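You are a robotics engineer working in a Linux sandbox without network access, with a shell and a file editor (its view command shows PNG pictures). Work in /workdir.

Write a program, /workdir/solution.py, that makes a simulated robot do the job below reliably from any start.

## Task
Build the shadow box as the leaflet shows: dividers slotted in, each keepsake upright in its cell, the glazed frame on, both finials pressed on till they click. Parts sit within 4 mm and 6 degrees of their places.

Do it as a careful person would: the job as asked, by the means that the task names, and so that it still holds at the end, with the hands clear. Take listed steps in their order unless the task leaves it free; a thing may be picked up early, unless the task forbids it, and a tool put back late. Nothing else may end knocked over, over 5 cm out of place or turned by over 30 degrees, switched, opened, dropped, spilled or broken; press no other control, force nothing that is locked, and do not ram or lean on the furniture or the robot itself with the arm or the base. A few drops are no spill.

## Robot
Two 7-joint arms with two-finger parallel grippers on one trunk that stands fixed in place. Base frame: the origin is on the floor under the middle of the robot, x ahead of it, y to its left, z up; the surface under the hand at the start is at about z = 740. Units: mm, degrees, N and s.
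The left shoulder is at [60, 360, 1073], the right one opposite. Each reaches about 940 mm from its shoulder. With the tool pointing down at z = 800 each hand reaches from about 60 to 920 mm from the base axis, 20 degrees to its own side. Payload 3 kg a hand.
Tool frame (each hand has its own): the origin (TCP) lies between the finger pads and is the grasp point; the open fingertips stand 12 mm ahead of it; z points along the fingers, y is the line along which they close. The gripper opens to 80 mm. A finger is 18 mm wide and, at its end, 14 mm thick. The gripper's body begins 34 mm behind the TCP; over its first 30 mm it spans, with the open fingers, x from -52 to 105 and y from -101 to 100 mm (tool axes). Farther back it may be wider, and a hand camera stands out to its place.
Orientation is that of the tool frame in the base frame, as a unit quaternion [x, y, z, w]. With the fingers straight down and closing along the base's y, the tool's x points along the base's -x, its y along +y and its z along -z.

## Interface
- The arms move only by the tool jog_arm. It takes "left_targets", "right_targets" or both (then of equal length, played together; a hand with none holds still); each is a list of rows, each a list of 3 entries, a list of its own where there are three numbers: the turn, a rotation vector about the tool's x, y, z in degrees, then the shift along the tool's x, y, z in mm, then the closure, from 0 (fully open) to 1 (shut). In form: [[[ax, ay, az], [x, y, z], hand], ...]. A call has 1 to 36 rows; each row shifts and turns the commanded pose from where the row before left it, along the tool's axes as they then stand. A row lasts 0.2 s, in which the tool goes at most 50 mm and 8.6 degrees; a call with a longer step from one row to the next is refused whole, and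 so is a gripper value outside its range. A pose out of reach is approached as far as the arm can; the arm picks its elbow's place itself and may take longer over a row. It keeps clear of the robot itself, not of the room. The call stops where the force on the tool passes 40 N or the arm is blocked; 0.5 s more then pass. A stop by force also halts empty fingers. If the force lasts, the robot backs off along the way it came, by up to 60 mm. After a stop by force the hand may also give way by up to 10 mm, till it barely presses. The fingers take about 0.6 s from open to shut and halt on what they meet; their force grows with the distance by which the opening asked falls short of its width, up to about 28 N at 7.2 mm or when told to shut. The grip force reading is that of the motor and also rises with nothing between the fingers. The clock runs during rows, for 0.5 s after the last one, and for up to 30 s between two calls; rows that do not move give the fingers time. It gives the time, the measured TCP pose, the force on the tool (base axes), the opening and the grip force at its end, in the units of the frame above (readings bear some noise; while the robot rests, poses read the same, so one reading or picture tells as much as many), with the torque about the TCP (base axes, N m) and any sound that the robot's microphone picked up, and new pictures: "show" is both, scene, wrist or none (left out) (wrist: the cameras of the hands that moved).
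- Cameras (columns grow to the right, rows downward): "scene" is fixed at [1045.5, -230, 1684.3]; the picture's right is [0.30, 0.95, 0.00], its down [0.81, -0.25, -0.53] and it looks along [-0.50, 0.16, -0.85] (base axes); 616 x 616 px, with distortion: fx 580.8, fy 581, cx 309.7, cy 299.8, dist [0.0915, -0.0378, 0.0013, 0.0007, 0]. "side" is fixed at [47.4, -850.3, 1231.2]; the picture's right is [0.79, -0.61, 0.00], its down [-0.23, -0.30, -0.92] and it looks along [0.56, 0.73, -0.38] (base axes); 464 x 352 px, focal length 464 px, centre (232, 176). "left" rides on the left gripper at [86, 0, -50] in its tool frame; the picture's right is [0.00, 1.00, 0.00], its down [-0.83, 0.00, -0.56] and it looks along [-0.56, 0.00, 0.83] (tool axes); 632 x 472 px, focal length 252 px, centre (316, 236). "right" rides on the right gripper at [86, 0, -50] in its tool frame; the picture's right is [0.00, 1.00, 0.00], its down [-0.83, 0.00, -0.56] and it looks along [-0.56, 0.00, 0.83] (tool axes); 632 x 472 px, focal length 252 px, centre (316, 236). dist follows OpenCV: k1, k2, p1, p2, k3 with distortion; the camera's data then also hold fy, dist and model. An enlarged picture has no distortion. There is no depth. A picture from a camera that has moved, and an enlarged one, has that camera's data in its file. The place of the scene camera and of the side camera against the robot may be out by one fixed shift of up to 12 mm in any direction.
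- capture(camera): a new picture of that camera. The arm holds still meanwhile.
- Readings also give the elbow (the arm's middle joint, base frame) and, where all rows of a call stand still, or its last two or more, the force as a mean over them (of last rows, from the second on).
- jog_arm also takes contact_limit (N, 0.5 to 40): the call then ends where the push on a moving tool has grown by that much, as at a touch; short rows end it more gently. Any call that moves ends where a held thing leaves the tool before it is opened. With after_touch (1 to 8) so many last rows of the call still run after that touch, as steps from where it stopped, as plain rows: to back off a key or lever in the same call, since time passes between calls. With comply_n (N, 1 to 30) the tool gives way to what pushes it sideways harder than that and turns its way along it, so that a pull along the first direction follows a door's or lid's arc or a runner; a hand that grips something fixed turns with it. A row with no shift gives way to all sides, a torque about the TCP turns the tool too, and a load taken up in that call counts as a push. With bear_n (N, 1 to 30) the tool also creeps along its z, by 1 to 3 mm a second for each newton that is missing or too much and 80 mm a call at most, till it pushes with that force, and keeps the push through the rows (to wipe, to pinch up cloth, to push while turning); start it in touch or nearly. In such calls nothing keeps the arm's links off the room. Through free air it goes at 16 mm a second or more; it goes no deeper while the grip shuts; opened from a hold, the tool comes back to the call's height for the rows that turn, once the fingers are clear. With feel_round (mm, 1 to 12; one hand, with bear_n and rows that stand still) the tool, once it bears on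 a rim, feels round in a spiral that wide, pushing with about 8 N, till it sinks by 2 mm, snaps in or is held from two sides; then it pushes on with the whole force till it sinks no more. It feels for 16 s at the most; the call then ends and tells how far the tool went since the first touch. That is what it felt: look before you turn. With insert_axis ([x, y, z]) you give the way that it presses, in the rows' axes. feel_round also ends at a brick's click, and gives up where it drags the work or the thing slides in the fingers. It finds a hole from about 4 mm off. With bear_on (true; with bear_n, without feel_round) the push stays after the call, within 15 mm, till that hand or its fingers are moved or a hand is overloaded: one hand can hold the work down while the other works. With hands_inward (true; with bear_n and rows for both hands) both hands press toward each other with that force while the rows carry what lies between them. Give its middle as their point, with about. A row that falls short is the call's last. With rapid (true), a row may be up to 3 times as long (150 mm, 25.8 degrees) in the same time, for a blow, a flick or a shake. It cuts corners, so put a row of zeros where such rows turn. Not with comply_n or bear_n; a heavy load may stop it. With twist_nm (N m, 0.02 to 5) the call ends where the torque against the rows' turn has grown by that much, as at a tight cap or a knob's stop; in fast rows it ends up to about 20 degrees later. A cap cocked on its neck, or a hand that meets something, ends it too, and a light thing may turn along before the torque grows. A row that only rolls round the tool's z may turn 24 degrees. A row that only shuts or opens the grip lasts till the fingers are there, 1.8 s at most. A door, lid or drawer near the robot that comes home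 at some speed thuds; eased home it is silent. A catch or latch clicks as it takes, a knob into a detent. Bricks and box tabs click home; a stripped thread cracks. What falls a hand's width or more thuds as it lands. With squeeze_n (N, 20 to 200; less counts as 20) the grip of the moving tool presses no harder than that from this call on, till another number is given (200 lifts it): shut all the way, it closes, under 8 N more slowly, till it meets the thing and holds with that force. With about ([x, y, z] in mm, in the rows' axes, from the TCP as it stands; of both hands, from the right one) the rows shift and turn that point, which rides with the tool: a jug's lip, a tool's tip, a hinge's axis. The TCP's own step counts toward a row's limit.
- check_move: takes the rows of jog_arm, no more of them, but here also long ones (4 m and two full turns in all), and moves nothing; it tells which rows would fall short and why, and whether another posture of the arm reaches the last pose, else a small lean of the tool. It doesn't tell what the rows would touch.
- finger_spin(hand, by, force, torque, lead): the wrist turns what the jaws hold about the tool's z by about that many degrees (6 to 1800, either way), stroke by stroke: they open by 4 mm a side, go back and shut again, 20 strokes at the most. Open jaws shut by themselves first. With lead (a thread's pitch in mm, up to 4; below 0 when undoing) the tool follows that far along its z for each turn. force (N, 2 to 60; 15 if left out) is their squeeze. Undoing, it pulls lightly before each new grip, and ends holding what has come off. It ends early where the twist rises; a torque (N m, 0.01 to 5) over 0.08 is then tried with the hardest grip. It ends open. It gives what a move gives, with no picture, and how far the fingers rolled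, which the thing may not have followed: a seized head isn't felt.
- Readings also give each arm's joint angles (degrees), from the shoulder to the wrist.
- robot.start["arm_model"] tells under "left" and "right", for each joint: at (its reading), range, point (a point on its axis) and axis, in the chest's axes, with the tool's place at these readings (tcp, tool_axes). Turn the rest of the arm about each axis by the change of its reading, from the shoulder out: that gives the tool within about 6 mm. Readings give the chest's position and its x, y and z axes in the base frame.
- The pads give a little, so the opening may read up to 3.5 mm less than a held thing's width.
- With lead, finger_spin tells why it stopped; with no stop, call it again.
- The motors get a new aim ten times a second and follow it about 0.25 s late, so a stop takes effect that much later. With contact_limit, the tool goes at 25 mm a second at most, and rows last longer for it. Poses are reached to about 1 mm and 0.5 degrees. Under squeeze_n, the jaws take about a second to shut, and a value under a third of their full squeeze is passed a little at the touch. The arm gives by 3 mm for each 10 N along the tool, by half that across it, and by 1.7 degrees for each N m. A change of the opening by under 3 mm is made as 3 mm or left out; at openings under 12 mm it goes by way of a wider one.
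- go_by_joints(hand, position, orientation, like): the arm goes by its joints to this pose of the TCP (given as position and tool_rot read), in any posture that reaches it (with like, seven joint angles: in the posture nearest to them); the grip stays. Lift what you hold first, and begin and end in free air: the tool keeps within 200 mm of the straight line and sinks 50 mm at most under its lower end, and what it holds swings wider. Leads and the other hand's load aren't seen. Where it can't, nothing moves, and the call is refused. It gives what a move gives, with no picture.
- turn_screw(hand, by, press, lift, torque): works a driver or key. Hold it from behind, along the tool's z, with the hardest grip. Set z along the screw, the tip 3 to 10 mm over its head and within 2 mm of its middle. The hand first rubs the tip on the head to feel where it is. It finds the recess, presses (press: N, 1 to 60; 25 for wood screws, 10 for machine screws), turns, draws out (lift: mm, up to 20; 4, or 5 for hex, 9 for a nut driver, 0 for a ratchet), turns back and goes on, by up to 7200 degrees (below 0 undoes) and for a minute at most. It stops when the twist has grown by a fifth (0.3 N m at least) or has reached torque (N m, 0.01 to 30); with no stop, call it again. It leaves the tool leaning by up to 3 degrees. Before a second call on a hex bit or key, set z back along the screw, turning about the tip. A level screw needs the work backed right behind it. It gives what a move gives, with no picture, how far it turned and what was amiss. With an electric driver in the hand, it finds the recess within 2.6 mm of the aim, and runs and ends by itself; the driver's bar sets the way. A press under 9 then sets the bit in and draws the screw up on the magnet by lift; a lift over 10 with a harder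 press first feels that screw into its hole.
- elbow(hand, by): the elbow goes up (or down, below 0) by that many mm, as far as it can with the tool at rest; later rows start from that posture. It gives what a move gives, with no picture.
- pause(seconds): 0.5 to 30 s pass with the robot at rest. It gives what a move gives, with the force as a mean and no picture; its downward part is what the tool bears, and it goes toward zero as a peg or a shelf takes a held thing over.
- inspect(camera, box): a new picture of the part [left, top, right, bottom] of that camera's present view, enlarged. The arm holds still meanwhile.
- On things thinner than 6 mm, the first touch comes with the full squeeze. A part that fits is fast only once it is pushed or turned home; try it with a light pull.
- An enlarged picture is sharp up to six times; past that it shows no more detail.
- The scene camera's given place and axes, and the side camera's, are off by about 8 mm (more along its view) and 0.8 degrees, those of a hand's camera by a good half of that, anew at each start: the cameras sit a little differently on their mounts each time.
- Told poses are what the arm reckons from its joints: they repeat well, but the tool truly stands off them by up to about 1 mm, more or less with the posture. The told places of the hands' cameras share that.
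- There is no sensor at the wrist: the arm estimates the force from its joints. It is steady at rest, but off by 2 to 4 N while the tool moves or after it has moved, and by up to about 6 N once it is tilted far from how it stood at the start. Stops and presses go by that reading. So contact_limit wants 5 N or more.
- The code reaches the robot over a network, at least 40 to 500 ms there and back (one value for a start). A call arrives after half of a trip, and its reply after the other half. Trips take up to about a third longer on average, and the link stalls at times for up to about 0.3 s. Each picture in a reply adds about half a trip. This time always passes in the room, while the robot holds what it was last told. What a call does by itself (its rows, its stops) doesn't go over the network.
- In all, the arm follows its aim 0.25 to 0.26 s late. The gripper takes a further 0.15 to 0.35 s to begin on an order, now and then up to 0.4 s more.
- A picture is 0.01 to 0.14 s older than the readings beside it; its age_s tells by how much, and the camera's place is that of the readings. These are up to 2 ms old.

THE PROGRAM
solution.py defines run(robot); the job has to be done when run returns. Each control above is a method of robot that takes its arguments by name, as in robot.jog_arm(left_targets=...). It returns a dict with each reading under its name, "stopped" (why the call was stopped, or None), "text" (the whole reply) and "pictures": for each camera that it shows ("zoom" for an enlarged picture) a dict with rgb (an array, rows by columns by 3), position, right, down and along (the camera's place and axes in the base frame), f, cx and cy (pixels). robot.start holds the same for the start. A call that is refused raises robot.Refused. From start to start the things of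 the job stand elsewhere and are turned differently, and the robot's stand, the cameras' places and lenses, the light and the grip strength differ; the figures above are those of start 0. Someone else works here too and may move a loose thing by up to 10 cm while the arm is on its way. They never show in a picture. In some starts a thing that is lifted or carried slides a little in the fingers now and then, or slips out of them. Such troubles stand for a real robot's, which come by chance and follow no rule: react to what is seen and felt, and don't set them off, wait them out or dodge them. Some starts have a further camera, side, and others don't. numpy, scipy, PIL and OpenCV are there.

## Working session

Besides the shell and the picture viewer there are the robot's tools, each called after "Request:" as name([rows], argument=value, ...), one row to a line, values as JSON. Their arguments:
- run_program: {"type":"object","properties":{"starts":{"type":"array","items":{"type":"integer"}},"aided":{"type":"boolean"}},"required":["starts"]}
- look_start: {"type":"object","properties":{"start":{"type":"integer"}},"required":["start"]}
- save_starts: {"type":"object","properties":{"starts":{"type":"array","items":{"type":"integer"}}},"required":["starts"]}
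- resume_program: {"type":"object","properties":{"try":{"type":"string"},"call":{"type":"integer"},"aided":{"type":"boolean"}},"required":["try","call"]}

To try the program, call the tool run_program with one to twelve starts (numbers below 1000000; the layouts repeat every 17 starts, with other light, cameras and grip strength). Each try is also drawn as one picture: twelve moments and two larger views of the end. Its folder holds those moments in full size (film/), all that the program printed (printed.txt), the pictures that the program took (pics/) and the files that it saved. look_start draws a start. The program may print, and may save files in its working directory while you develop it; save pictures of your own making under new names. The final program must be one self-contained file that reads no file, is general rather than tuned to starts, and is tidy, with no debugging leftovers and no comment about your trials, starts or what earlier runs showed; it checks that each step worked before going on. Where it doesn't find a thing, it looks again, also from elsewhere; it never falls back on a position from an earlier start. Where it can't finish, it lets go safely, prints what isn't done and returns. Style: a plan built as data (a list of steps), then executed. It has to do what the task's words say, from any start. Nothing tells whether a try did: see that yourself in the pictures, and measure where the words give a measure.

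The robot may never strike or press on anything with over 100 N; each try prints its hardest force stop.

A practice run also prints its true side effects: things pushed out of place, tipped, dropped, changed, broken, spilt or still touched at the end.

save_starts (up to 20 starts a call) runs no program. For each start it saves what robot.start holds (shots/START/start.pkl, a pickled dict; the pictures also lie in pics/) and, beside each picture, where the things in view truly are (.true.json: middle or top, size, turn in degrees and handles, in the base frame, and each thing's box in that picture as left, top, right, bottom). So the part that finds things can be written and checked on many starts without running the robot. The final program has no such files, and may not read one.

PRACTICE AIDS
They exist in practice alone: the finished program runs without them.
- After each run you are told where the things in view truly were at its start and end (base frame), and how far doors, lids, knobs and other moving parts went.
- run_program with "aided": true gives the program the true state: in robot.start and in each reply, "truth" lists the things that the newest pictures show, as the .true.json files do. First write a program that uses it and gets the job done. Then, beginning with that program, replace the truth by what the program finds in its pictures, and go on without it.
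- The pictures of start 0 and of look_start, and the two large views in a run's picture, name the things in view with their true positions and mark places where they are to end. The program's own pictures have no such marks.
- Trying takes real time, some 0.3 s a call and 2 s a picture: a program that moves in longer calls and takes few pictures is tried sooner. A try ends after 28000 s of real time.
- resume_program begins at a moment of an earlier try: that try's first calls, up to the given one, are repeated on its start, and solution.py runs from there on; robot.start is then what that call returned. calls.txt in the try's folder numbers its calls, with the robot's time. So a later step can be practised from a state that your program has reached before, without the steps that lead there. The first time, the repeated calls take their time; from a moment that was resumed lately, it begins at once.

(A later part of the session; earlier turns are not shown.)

```bash
cd /workdir; cat src/p6* src/p7*
```

```text
# ---------------------------------------------------------------- the arms

SHOULDER = np.array([60.0, 360.0, 0.0])     # the left one, from the chest
PLAIN_POSTURE = [0, 5, 0, 120, 0, 55, 0]
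OPEN = 80.0


class Setback(Exception):
    """A step went wrong in a way that another attempt may mend."""


@dataclass
class Load:
    """What a hand holds: the thing, its pose in the tool's axes, and the tool and opening when taken."""

    thing: object
    pose: Pose
    origin: Pose
    opening: float


class Arm:
    """One arm: where it is aimed, what it reads, what it holds and how its camera sits."""

    def __init__(self, robot, name):
        self.robot, self.name = robot, name
        self.side = 1 if name == 'left' else -1
        self.shoulder = robot.start['chest position'] + SHOULDER * (1, self.side, 1)
        self.mount, self.white_balance = Pose(), np.ones(3, np.float32)
        self.load, self.clicks = None, 0
        self.read(robot.start)
        self.aim, self.width = self.measured, OPEN
        self.first_view = View(robot.start['pictures'][name], self)
        self.lens = self.measured.inverse @ self.first_view.told

    def read(self, reply):
        *axis, cosine = reply[f'{self.name}_tool_rot']
        angle = 2 * math.degrees(math.atan2(np.linalg.norm(axis), cosine))
        self.measured = Pose(reply[f'{self.name}_position'], turn(unit(axis) * angle))
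        self.opening = reply[f'{self.name}_gripper_width']
        self.elbow, self.joints = np.array(reply[f'{self.name}_elbow']), reply[f'{self.name}_joint angles']
        self.clicks += any(sound in str(reply.get('heard')) for sound in ('snap', 'click'))
        return reply

    def holds(self):
        return self.load is not None and self.opening > max(self.load.opening - 3, self.load.opening / 2)

    def load_hulls(self):
        """The convex parts of what it holds, in the base frame."""
        if not self.load:
            return []
        kind = self.load.thing.kind
        return [(self.measured @ self.load.pose)(part) for part in kind.solids or [kind.points]]

    def attitude(self, pose):
        """The swing of the fingers from straight down, and the hand's yaw within its wrist's range."""
        tip = swing(-Z, pose.R[:, 2])
        yaw = Pose(R=turn(-tip) @ pose.R @ pointing_down()).yaw
        return np.array([*tip, wrapped(yaw, -80 * self.side)])

    def reaches(self, pose):
        """Whether the pose lies well within the arm's reach."""
        fingers = pose.R[:, 2]
        flange = pose.p - 207 * fingers - self.shoulder
        wrist = flange - 88 * unit(flange - fingers * (flange @ fingers))
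        return 228 < np.linalg.norm(wrist) < 708 and abs(self.attitude(pose)[3] + 80 * self.side) < 150

    def raise_elbow(self):
        """An elbow that has swung sideways is brought back up before it winds up the shoulder or nears a wall."""
        if abs(self.joints[2]) > 35 or (self.elbow - self.shoulder)[1] * self.side > 45:
            self.read(self.robot.elbow(hand=self.name, by=250))

    @property
    def wound_up(self):
        """Whether the shoulder has turned half round, so that every move swings the elbow far out."""
        return abs(self.joints[2]) > 90

    def unwind(self):
        """Go by the joints from high over the table to a plain posture, if there is a way."""
        with contextlib.suppress(self.robot.Refused):
            self.read(self.robot.go_by_joints(hand=self.name, position=[600, 300 * self.side, 1000],
                                              orientation=[0, 1, 0, 0], like=PLAIN_POSTURE))
        self.aim = self.measured

    def rows(self, way, pace=45.0, spin=8.0):
        """Rows that lead from the present aim through these poses."""
        rows, last = [], self.aim
        for goal in way:
            start, first, change = last, self.attitude(last), self.attitude(goal) - self.attitude(last)
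            count = math.ceil(max(np.linalg.norm(goal.p - start.p) / pace, np.linalg.norm(change) / spin, 0.01))
            for share in np.arange(1, count + 1) / count:
                *tip, yaw = first + change * share
                pose = Pose(start.p + (goal.p - start.p) * share, turn(tip) @ pointing_down(yaw))
                step, last = last.inverse @ pose, pose
                rows.append([np.degrees(cv2.Rodrigues(step.R)[0].ravel()).tolist(), step.p.tolist(),
                             1 - float(self.width) / OPEN])
        return rows

    def can_follow(self, way):
        reply = self.robot.check_move(**{f'{self.name}_targets': self.rows(way, 400, 45)})
        return f'{self.name} hand would fall short' not in reply

    def move(self, *way, pace=45.0, spin=8.0, rest=0, **options):
        """Go through these poses and stay for `rest` rows; gives the reply. A stop ends the move."""
        rows = self.rows([*way, *way[-1:] * rest], pace, spin)
        for first in range(0, len(rows), 36):
            reply = self.read(self.robot.jog_arm(**{f'{self.name}_targets': rows[first:first + 36]}, **options))
            if reply['stopped']:
                break
        self.aim = self.measured if reply['stopped'] or options.keys() & {'bear_n', 'comply_n'} else way[-1]
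        return reply

    def grip(self, width):
        self.width = width
        self.move(self.aim, rest=2)

    def look(self, points=None):
        """A view from the hand's camera, enlarged to these points if any are given."""
        if points is None:
            return View(self.robot.capture(camera=self.name)['pictures'][self.name], self)
        whole = self.first_view.size
        pixels = np.clip(self.first_view.project(points, self.measured @ self.lens @ self.mount), 0, whole)
        size = whole * np.clip((np.ptp(pixels, axis=0) / whole).max(), 1 / 6, 1)
        low = np.clip((pixels.min(0) + pixels.max(0) - size) / 2, 0, whole - size)
        box = [int(edge) for edge in (*low, *(low + size))]
        return View(self.robot.inspect(camera=self.name, box=box)['pictures']['zoom'], self)


# ---------------------------------------------------------------- what stands where


@dataclass(eq=False)
class Thing:
    kind: object
    pose: Pose = None       # None while its whereabouts are unknown
    place: Pose = None      # in the case's axes, once it is built in
    home: Pose = None       # where it was first taken from
    views: tuple = ()       # in which it was last seen from close by
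    clicked: bool = False
    presses: int = 0

    @property
    def middle(self):
        return self.pose(self.kind.middle)


BODY = np.array([((-26, -101, -110), (26, 101, -36)), ((-52, -45, -110), (0, 45, -43)),
                 ((0, -45, -110), (98, 45, -50)), ((-55, -55, -260), (55, 55, -110))], float)


def hand_outline(opening):
    """The corners of the fingertips, palm, camera and wrist, in tool axes."""
    tips = corners(9 * SIDES, np.outer(SIDES, (opening / 2, opening / 2 + 13.6)).ravel(), (FINGERTIP,))
    return np.vstack([tips, *(corners(*box.T) for box in BODY)])


def hand_distance(opening, points):
    """The least distance of the hand from these points in tool axes; below zero if one lies in it."""
    x, y, z = np.abs(points[:, 0]), np.abs(points[:, 1]) - opening / 2, points[:, 2]
    thickness = 13.6 + 0.62 * np.clip(-3.5 - z, 0, 40)
    fingers = np.stack([x - 9, np.maximum(-y, y - thickness), z - FINGERTIP], 1)
    beyond = np.vstack([fingers[None], np.maximum(BODY[:, None, 0] - points, points - BODY[:, None, 1])])
    outside = np.sqrt((np.maximum(beyond, 0) ** 2).sum(2))
    return np.where(outside > 0, outside, beyond.max(2)).min(initial=50.0)


class Scene:
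    """The mat and the things on and round it, as far as they have been seen."""

    def __init__(self):
        self.mat = None
        self.case, self.rack = Thing(CASE), Thing(RACK)
        self.parts = [Thing(step.kind) for step in PLAN]
        self.frame = next(part for part in self.parts if part.kind is FRAME)

    @property
    def landmark(self):
        """What tells where the case is: the frame, once that is on."""
        return self.frame if self.frame.place else self.case

    def known(self, but=None):
        return [t for t in (self.case, self.rack, *self.parts) if t.pose is not None and t is not but]

    def obstacles(self, but=None):
        return np.vstack([np.zeros((0, 3)), *(thing.pose(thing.kind.points) for thing in self.known(but))])

    def hiding(self, thing, eye):
        """The walls and bars that stand between the eye and the thing."""
        hulls = []
        for other in self.known(thing):
            middle, seen_from = other.pose.inverse([thing.middle, eye])
            for solid in other.kind.solids:
                nearest = np.clip(middle, solid.min(0), solid.max(0))
                if (seen_from - nearest) @ (nearest - middle) > 0:
                    hulls.append(other.pose(solid))
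        return hulls

    def update(self, thing, pose):
        """Note a thing's pose; the landmark takes the case and all that is built into it along."""
        thing.pose = pose
        if thing is self.landmark:
            self.case.pose = pose @ (thing.place or Pose()).inverse
            for part in self.parts:
                if part.place:
                    part.pose = self.case.pose @ part.place

    def ground(self, points):
        on_mat = (np.abs(self.mat.inverse(points)[..., :2]) < MAT.half + 1).all(-1)
        return np.where(on_mat, MAT_Z, TABLE_Z)

    def rest_height(self, kind, pose):
        """The height at which a box of this kind rests, if nothing is amiss, where this pose is."""
        if self.case.pose and (np.abs(self.case.pose.inverse(pose.p)[:2]) < CASE.half).all():
            return MAT_Z + next((step.z for step in PLAN if step.kind is kind), 0)
        return RACK_Z if kind.grips is DIVIDER_GRIPS else MAT_Z

    def could_rest(self, thing, pose):
        """Whether a round thing can lie so: not within a wall or bar, and on the ground unless on a box."""
        points, on_a_box = pose(thing.kind.points), False
        for other in self.known(thing):
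            if isinstance(other.kind, Box):
                middle = other.pose.inverse(pose(thing.kind.middle))
                on_a_box |= (np.abs(middle[:2]) < other.kind.half + thing.kind.radius).all()
                if other.kind.inside and any((np.abs(middle - solid.mean(0)) < np.ptp(solid, axis=0) / 2 + 2).all()
                                             for solid in other.kind.solids):
                    return False
        ground = self.ground(points)
        return ground.min() - 5 < points[:, 2].min() < ground.max() + (60 if on_a_box else 5)

    def astride(self, kind, pose):
        """The pose of a round thing that stands here with its foot over the mat's edge; else None."""
        spot = self.mat.inverse(pose.p)
        beyond = np.abs(spot[:2]) - MAT.half
        if not 0.5 < beyond.max() < kind.foot - 1:
            return None
        outward = self.mat.R[:, beyond.argmax()] * np.sign(spot[beyond.argmax()])
        sine = MAT.height / (1.08 * beyond.max() + kind.foot)
        axis = outward * sine + Z * math.sqrt(1 - sine ** 2)
        return kind.lying(pose.at_height(TABLE_Z + kind.foot * sine).p + axis * kind.height / 2, axis)

    def room(self, tool, opening, obstacles):
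        """How far the hand stays from the obstacles, the table, the leaflet and the table's ends."""
        outline = tool(hand_outline(opening))
        left, near, up = self.mat.inverse(outline).T
        leaflet = np.where(np.abs(left) < 250, MAT.half[1] + 8 + 0.55 * up + near, np.inf)
        least = min((outline[:, 2] - self.ground(outline)).min(), leaflet.min(), 580 - np.abs(left).max())
        if least < 0:
            return least
        points = tool.inverse(obstacles)
        close = (np.abs(points) < (17, 70, 20)).all(1) | (points[:, 2] < -20)
        return min(least, hand_distance(opening, points[close]))

    def free_spots(self, thing, near):
        """A few roomy spots on the mat, the nearer to a point the better."""
        grid = corners(range(-340, 341, 20), range(-90, 131, 20), (MAT.height,))
        spots = self.mat(grid)
        gaps = np.array([np.linalg.norm(self.obstacles(thing)[:, :2] - spot[:2], axis=1).min() for spot in spots])
        for other in self.known(thing):
            if other.kind.solids:
                gaps[(np.abs(other.pose.inverse(spots)[:, :2]) < other.kind.half).all(1)] = 0
        roomy = gaps > np.linalg.norm(thing.kind.points[:, :2], axis=1).max() + 16
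        merit = np.where(roomy, np.minimum(gaps, 70) - 0.2 * np.linalg.norm(spots - near, axis=1), -np.inf)
        chosen = []
        while len(chosen) < 6 and np.isfinite(merit.max()):
            chosen.append(spots[merit.argmax()])
            merit[np.linalg.norm(spots - chosen[-1], axis=1) < 60] = -np.inf
        return chosen


# ---------------------------------------------------------------- choosing grips


@dataclass
class Transfer:
    """A way to take a thing and set it down elsewhere."""

    cost: float
    arm: Arm
    grip: Grip
    opening: float      # on the way to the thing
    approach: Pose      # of the tool, with the fingertips just clear of the thing
    pick: Pose          # of the tool
    put: Pose           # of the tool
    drop: float         # how far the thing falls because the fingers can't follow it down


class Planner:
    """Weighs the grips of one thing against the arms' reach and the room for the hand."""

    RELEASE = 4.0   # by how much the fingers open to let go

    def __init__(self, scene, thing):
        self.scene, self.thing, self.obstacles = scene, thing, scene.obstacles(thing)

    @staticmethod
    def strain(arm, tool):
        """The cost of an awkward pose; infinite if it is out of reach or deep in the other arm's half."""
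        if tool.R[2, 2] > -0.5 or tool.p[1] * arm.side < -260 or not arm.reaches(tool):
            return np.inf
        *tip, yaw = arm.attitude(tool)
        wound_up = max(0, abs(yaw + 80 * arm.side) - 118)
        return np.linalg.norm(tip) / 12 + abs(yaw) / 50 + wound_up / 3 + max(0, -tool.p[1] * arm.side) / 50

    def approach(self, pick):
        back = -pick.R[:, 2]
        over = ((self.thing.pose(self.thing.kind.points) - pick.p) @ back).max() + FINGERTIP + 8
        return pick.shifted(back * over)

    def picks(self, arm, grip):
        kind = self.thing.kind
        if hand_distance(grip.width + 4, grip.pose.inverse(kind.points)) < 0:
            return
        for symmetry in kind.turns:
            tool = self.thing.pose @ symmetry @ grip.pose
            strain = self.strain(arm, tool)
            options = []
            for spare in (15, 10, 7, 5) if strain < np.inf else ():
                room = self.scene.room(tool, grip.width + spare, self.obstacles)
                if room > 0.5:
                    options.append((strain + 10 / min(room, 5) + 30 / spare - 4, grip.width + spare))
                if not -5 < room < 4:
                    break
            if options:
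                cost, opening = min(options)
                yield cost, tool, opening

    def can_pick(self, arms):
        return any(pick for arm in arms for pick in self.picks(arm, self.thing.kind.grips[0]))

    def puts(self, arm, grip, goals, drops):
        for cost, goal in goals:
            tool = goal @ grip.pose
            strain = self.strain(arm, tool)
            for drop in drops if strain < np.inf else ():
                room = self.scene.room(tool.shifted(Z * (drop - 2)), grip.width + self.RELEASE, self.obstacles)
                if room > -0.3 and all(self.scene.room(tool.shifted(Z * (drop + up)), grip.width, self.obstacles) > 1
                                       for up in (0, 8, 16)):
                    yield cost + strain + 2 * drop + 2 * max(0, 2 - room), tool.shifted(Z * drop), drop
                    break

    def best(self, arms, grips, goals, drops=(0,)):
        """The cheapest transfer to one of the goals, given as (cost, pose), that an arm can follow."""
        found = []
        for grip, arm in itertools.product(grips, arms):
            if len(found) > 20 and grip.cost > min(transfer.cost for transfer in found):
                break
            picks = sorted(self.picks(arm, grip), key=lambda pick: pick[0])[:3]
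            puts = sorted(self.puts(arm, grip, goals, drops), key=lambda put: put[0])[:3] if picks else []
            for (first, pick, opening), (second, put, drop) in itertools.product(picks, puts):
                roll = abs(arm.attitude(put)[3] - arm.attitude(pick)[3])
                cost = grip.cost + first + second + roll / 100 + 2 * (arm is not self.thing.views[0].arm)
                found.append(Transfer(cost, arm, grip, opening, self.approach(pick), pick, put, drop))
        found.sort(key=lambda transfer: transfer.cost)
        return found
```

```bash
cd /workdir; cat src/p8*
```

```text
# ---------------------------------------------------------------- moving about and looking


def stance(ahead, aside, up, lean, yaw=0):
    """Where the tool stands to look at something, relative to that."""
    return Pose.level(0, 0, 0, yaw) @ Pose((ahead, aside, up), pointing_down(0, lean))


OVERVIEW = [stance(70, 0, 200, -15)]
WIDE_STANCES = [stance(70, aside, 200, -15) for aside in (-70, 70)]
ROUND_STANCES = [stance(0, 75, 100, 0), stance(35, 0, 120, -15), stance(0, -75, 100, 0)]
SIDE_STANCES = [stance(-40, 0, 75, 12, yaw) for yaw in (-75, 75)]
BOX_STANCES = [stance(35, 75, 165, -15), stance(35, -75, 165, -15)]
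CALIBRATION = [(-28, 0, 195, 0, -45), (25, 0, 190, -15, 0), (-70, 0, 175, 18, 0), (-8, 0, 182, 0, 60),
               (-15, 0, 200, 0, 125)]


class Surveyor:
    """Moves the hands over the table and keeps the scene up to date from what they see."""

    def __init__(self, robot):
        self.arms = [Arm(robot, 'left'), Arm(robot, 'right')]
        self.scene, self.active = Scene(), None

    # ------------------------------------------------------------ travel

    def aloft(self, arm, pose):
        """The pose raised, if need be, till the hand and what it holds clear all that stands."""
        outline = [pose(hand_outline(arm.width))]
        held = arm.load and arm.load.thing
        if held:
            outline.append((pose @ arm.load.pose)(held.kind.points))
        highest = self.scene.obstacles(held)[:, 2].max(initial=MAT_Z + 53)
        return pose.shifted(Z * max(0, highest + 9 - np.vstack(outline)[:, 2].min()))

    def way(self, arm, goal, start=None):
        start = start or arm.aim
        return [self.aloft(arm, start), self.aloft(arm, goal), goal]

    def go(self, arm, *way, **options):
        """A move that is to meet nothing."""
        reply = arm.move(*way, **options)
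        if reply['stopped']:
            raise Setback(reply['stopped'])

    def stops(self, arm, goal):
        """Where to halt on the way. Far out, where a wall may be, the hand doesn't turn much,
        and a long way outward is broken: either would swing the elbow out."""
        start, end, _ = self.way(arm, goal)
        out = [max(0, pose.p[1] * arm.side - 280) for pose in (start, end)]
        if max(out) > 70 and np.linalg.norm(arm.attitude(end) - arm.attitude(start)) > 55:
            return [pose.shifted(-Y * arm.side * far) for pose, far in zip((start, end), out)]
        outward = (end.p - start.p)[1] * arm.side
        if outward > 200 and end.p[1] * arm.side > 200:
            return [end.shifted((start.p - end.p) * 90 / outward)]
        return []

    def cross(self, arm, goal, **options):
        """Go to the goal over all that stands."""
        arm.raise_elbow()
        if arm.wound_up and not arm.load:
            self.go(arm, self.aloft(arm, arm.aim), arm.aim.at_height(980))
            arm.unwind()
        for stop in self.stops(arm, goal):
            self.go(arm, *self.way(arm, stop), **options)
            arm.raise_elbow()
        self.go(arm, *self.way(arm, goal), **options)

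    def park(self, arm):
        rest = Pose((590, 410 * arm.side, 950), pointing_down())
        if np.linalg.norm(arm.aim.p - rest.p) > 20:
            self.cross(arm, rest)

    def make_way_for(self, arm):
        self.active = arm
        for other in self.arms:
            if other is not arm:
                self.park(other)

    def travel(self, arm, goal, **options):
        self.make_way_for(arm)
        self.cross(arm, goal, rest=3, **options)
        if np.linalg.norm(arm.measured.p - goal.p) > 6:
            arm.aim = arm.measured
            raise Setback(f'the {arm.name} hand fell short')

    # ------------------------------------------------------------ looking

    def vantages(self, arm, target, stances, yaw=0):
        """The stances round the target that the arm can take, tipped toward or from it as need be."""
        axis = unit(np.cross(Z, target - arm.shoulder))
        obstacles = self.scene.obstacles()
        poses = []
        for one in stances:
            tipped = (Pose(target, turn(axis * tip) @ turn(Z * yaw)) @ one for tip in (0, -8, 8, -16, 16, -24, 24))
            poses += itertools.islice((pose for pose in tipped if arm.reaches(pose) and
                                       self.scene.room(pose, OPEN, obstacles) > 15), 1)
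        return poses

    def views(self, arm, poses, points=None):
        views = []
        for pose in poses:
            arm.width = OPEN
            self.travel(arm, pose)
            views.append(arm.look(points))
        return views

    def views_of(self, target, stances, yaws=(0,), points=None, arms=None):
        """Views of the target from as many of the stances as one hand can take."""
        arms = sorted(arms or self.arms, key=lambda arm: -arm.side * target[1] - 220 * (arm is self.active))
        choices = [(arm, self.vantages(arm, target, stances, yaw)) for arm in arms for yaw in yaws]
        for arm, poses in sorted(choices, key=lambda choice: -len(choice[1])):
            self.make_way_for(arm)
            if poses and arm.can_follow([self.aloft(arm, arm.aim), *poses]):
                return self.views(arm, poses, points)
        return []

    def sweep(self, shift=0):
        """Views of the whole mat and its surroundings."""
        spots = [(side * (across + shift), along + shift) for side in SIDES
                 for across, along in ((380, 110), (380, -70), (120, -70), (120, 110))]
        return [view for spot in spots for view in self.views_of(self.scene.mat((*spot, 8)), OVERVIEW)]

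    def chart(self, views, masked):
        """A map of the mat and the table beside it, blind to the masked things."""
        extent = self.scene.mat(corners((-570, 570), (-180, 210), (0,)))
        hulls = []
        for thing in masked:
            points = thing.kind.hull if thing.kind.solids else thing.kind.points
            hulls.append(thing.pose(points + 4 * np.sign(points - thing.kind.middle)))
        return Map(views, extent.min(0), extent.max(0), 2, hulls)

    # ------------------------------------------------------------ first bearings

    def get_bearings(self):
        for shift in (0, 70, -50):
            try:
                views = self.find_mat(shift)
                self.find_case(views)
                self.scene.mat = fit_edges(MAT, self.scene.mat, views, 14)[0]
                self.find_parts(self.sweep() + views)
                return
            except Setback as setback:
                reason = setback
        raise reason

    def find_mat(self, shift):
        """Find the mat, and take its grey for each camera's white balance."""
        views = []
        for arm in self.arms:
            poses = [Pose((460 + shift, y * arm.side, 1020), pointing_down(0, -15)) for y in (340, 110)]
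            views += self.views(arm, poses)
        score, mat = Map(views, (200, -650), (950, 650), 5).seek_box(MAT, TABLE_Z, range(84, 97, 3))[0]
        if score < 0.3:
            raise Setback('the mat was not found')
        points = mat(corners(range(-400, 401, 8), range(-150, 151, 8), (MAT.height,)))
        for arm in self.arms:
            colours = np.vstack([view.sample(view.raw * view.clear_of()[..., None], view.project(points))
                                 for view in views if view.arm is arm])
            arm.white_balance = 1 / np.nanmedian(colours / (colours.mean(1, keepdims=True) + 1e-3), 0)
        self.scene.mat = mat
        return views

    def find_case(self, views):
        """Find the case, calibrate both cameras on it, and tell by its ring which way it faces."""
        case = self.chart(views, []).seek_box(CASE, MAT_Z)[0][1]
        close_views = []
        for arm in reversed(self.arms):
            stances = [stance(*numbers, -arm.side * yaw) for *numbers, yaw in CALIBRATION]
            own = self.views(arm, self.vantages(arm, case(CASE.middle), stances), case(CASE.hull * 1.25))
            guesses = [case @ Pose.level(0, 0, 0, yaw) for yaw in (0, 90)]
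            case, quality, arm.mount = best_fit(calibrate(arm, guess, own) for guess in guesses)
            if quality < 0.65 or len(own) < 4:
                arm.mount = Pose()
                raise Setback(f'the {arm.name} camera did not make out the case')
            close_views += own
        ends = [case @ symmetry for symmetry in CASE.turns]
        gold = []
        for end in ends:
            ring = end(RING + CIRCLE[:13] * 8.5)
            gold.append(max(np.nan_to_num(view.sample(GOLD.match(view.colours(250)), view.project(ring))).mean()
                            for view in close_views))
        if abs(gold[0] - gold[1]) < 0.15:
            raise Setback('the ring of the case was not found')
        self.scene.case.pose = ends[np.argmax(gold)].at_height(MAT_Z)

    def find_parts(self, views):
        scene = self.scene
        for kinds in ([FRAME], [LONG_DIVIDER, SHORT_DIVIDER]):
            chart = self.chart(views, scene.known())
            for part in scene.parts:
                if part.kind in kinds:
                    self.assign(part, chart)
        dividers = [part.pose for part in scene.known() if part.kind.grips is DIVIDER_GRIPS]
        if dividers:
            scene.rack.pose = Pose(np.mean([pose.p for pose in dividers], 0), dividers[0].R).at_height(MAT_Z)
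        chart = self.chart(views, scene.known())
        for part in scene.parts:
            if isinstance(part.kind, Round):
                self.assign(part, chart)

    def assign(self, thing, chart, avoid=()):
        """Put the thing at the likeliest place on the map that is not spoken for."""
        kind = thing.kind
        if isinstance(kind, Round):
            candidates = chart.seek_round(kind, self.scene.ground(chart.at(0)))
        else:
            base = thing.pose.p[2] if thing.place else RACK_Z if kind.grips is DIVIDER_GRIPS else MAT_Z
            candidates = chart.seek_box(kind, base)
        taken = [other.middle for other in self.scene.known(thing) if other.kind in (kind, WATCH, REEL, NEST)]
        for score, pose in candidates:
            if score > 0.12 and all(np.linalg.norm((pose.p - spot)[:2]) > 16 for spot in (*taken, *avoid)):
                if thing is self.scene.landmark:
                    pose = Pose.level(*pose.p, wrapped(pose.yaw, thing.pose.yaw, 180))
                thing.pose = pose
                return True
        return False

    # ------------------------------------------------------------ one thing

    def examine(self, thing, first_yaw=0):
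        """Fix the thing's pose from close by; if it is not where it was, look ever farther round."""
        scene, last, empty = self.scene, thing.pose, []
        if last and self.look_closely(thing, first_yaw):
            return
        for search, yaw in enumerate((40, 0, 80, 40)):
            if last and search == 0:
                views = self.views_of(last(thing.kind.middle), WIDE_STANCES)
            else:
                views = self.sweep(20 * (search - 2))
            masked = [other for other in scene.known(thing)
                      if thing is not scene.landmark and (search % 2 == 0 or other is not scene.case)]
            for _ in range(3 if search else 2):
                if views and self.assign(thing, self.chart(views, masked), empty):
                    if self.look_closely(thing, yaw):
                        return
                    empty.append(thing.middle)
            thing.pose = last
            if search == 0:
                empty.clear()
        raise Setback(f'the {thing.kind.name} was not found')

    def look_closely(self, thing, yaw, arms=None):
        kind = thing.kind
        if isinstance(kind, Round):
            loose_finial = kind is FINIAL and thing.middle[2] < MAT_Z + 40
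            stances = ROUND_STANCES + SIDE_STANCES if loose_finial else ROUND_STANCES
            views = self.views_of(thing.middle, stances, (yaw, -yaw), thing.middle + SPHERE * 38)
        else:
            yaws = (yaw, yaw + 45, yaw - 45)
            if kind.grips is DIVIDER_GRIPS:
                yaws = sorted((wrapped(thing.pose.yaw + flip) for flip in (0, 180)), key=abs)
            surroundings = thing.pose(kind.hull + 15 * np.sign(kind.hull - kind.middle))
            views = self.views_of(thing.middle, BOX_STANCES, yaws, surroundings, arms)
        if len(views) < 2:
            return False
        pose = self.fit_round(thing, views) if isinstance(kind, Round) else self.fit_box(thing, views)
        if pose is None:
            return False
        thing.views = views
        self.scene.update(thing, pose)
        return True

    def patches(self, thing, views, reach):
        return [Patch(view, thing.kind, thing.pose, reach, self.scene.hiding(thing, view.camera.p))
                for view in views]

    def shift_of(self, thing, views):
        """The shift of a round thing from its pose in these views; a long one if they don't show it."""
        patches = self.patches(thing, views, 7)
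        pose = climb(patches, thing.pose, (3, 3, 0, 0, 0))
        for patch in patches:
            patch.learn(pose, 1.5)
        pose = climb(patches, pose, (1, 1, 0, 0, 0))
        shown = max(patch.likeness(pose) for patch in patches) > 0.8
        return pose.p - thing.pose.p if shown else 50 * Z

    def fit_round(self, thing, views):
        kind = thing.kind
        patches = self.patches(thing, views, 12)
        pose = fit_round(patches, thing.pose, 12)
        if kind is FINIAL:
            pose = self.settle(kind, patches, pose)
        if kind is REEL and pose.tilt > 90:     # both its ends look alike
            pose = kind.lying(pose(kind.middle), -pose.R[:, 2])
        if np.median([patch.likeness(pose) for patch in patches]) < 1.2 or not self.scene.could_rest(thing, pose):
            return None
        if pose.tilt < 45 and (tipped := self.scene.astride(kind, pose)):
            tipped = climb(patches, tipped, (1, 1, 0, 0, 0))
            tipped = climb(patches, self.scene.astride(kind, tipped) or tipped, (0.5, 0.5, 0, 0, 0))
            if evidence(patches, tipped) > (1 if kind is FINIAL else 0.92) * evidence(patches, pose):
                return tipped
        if pose.tilt < 9:
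            pose = climb(patches, kind.lying(pose(kind.middle), Z), (0.5, 0.5, 0.5, 0, 0))
        return kind.lying(pose(kind.middle), pose.R[:, 2])

    def settle(self, kind, patches, pose):
        """The likeliest way to stand or lie here, for a thing so plain that its shadow misleads a free fit."""
        middle = pose(kind.middle)
        levels = [z for z in set(self.scene.ground(middle + CIRCLE * 4)) if abs(middle[2] - kind.middle[2] - z) < 7]
        guesses = [kind.lying(middle, axis) for axis in (Z, *CIRCLE[::2])]
        if levels:
            guesses = [guess.shifted(Z * (z - guess(kind.points)[:, 2].min())) for guess in guesses for z in levels]
        fits = (climb(patches, guess, (1, 1, 0 if levels else 1, 0, 0)) for guess in guesses)
        best = max(fits, key=lambda fit: evidence(patches, fit))
        return climb(patches, best, (0.5, 0.5, 0, 8 * (best.tilt > 45), 0))

    def fit_box(self, thing, views):
        """A box is taken to lie level at its usual height unless the views clearly tell otherwise."""
        kind, start = thing.kind, thing.pose
        level = Pose.level(*start.p[:2], self.scene.rest_height(kind, start), start.yaw)
        pose, quality = best_fit(fit_edges(kind, level, views, reach) for reach in (9, 36))
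        if thing is not self.scene.landmark:
            leeway = (20, 20, 5, 2 if kind is FRAME else 0.01, 4, 10)
            free, free_quality = best_fit(fit_edges(kind, guess, views, 14, leeway) for guess in (start, pose))
            difference = np.abs(free(kind.hull) - pose(kind.hull))[:, 2].max()
            if difference > (2.5 if kind is FRAME else 8) and free_quality > quality:
                pose, quality = free, free_quality
        return pose if quality > 0.4 else None
```

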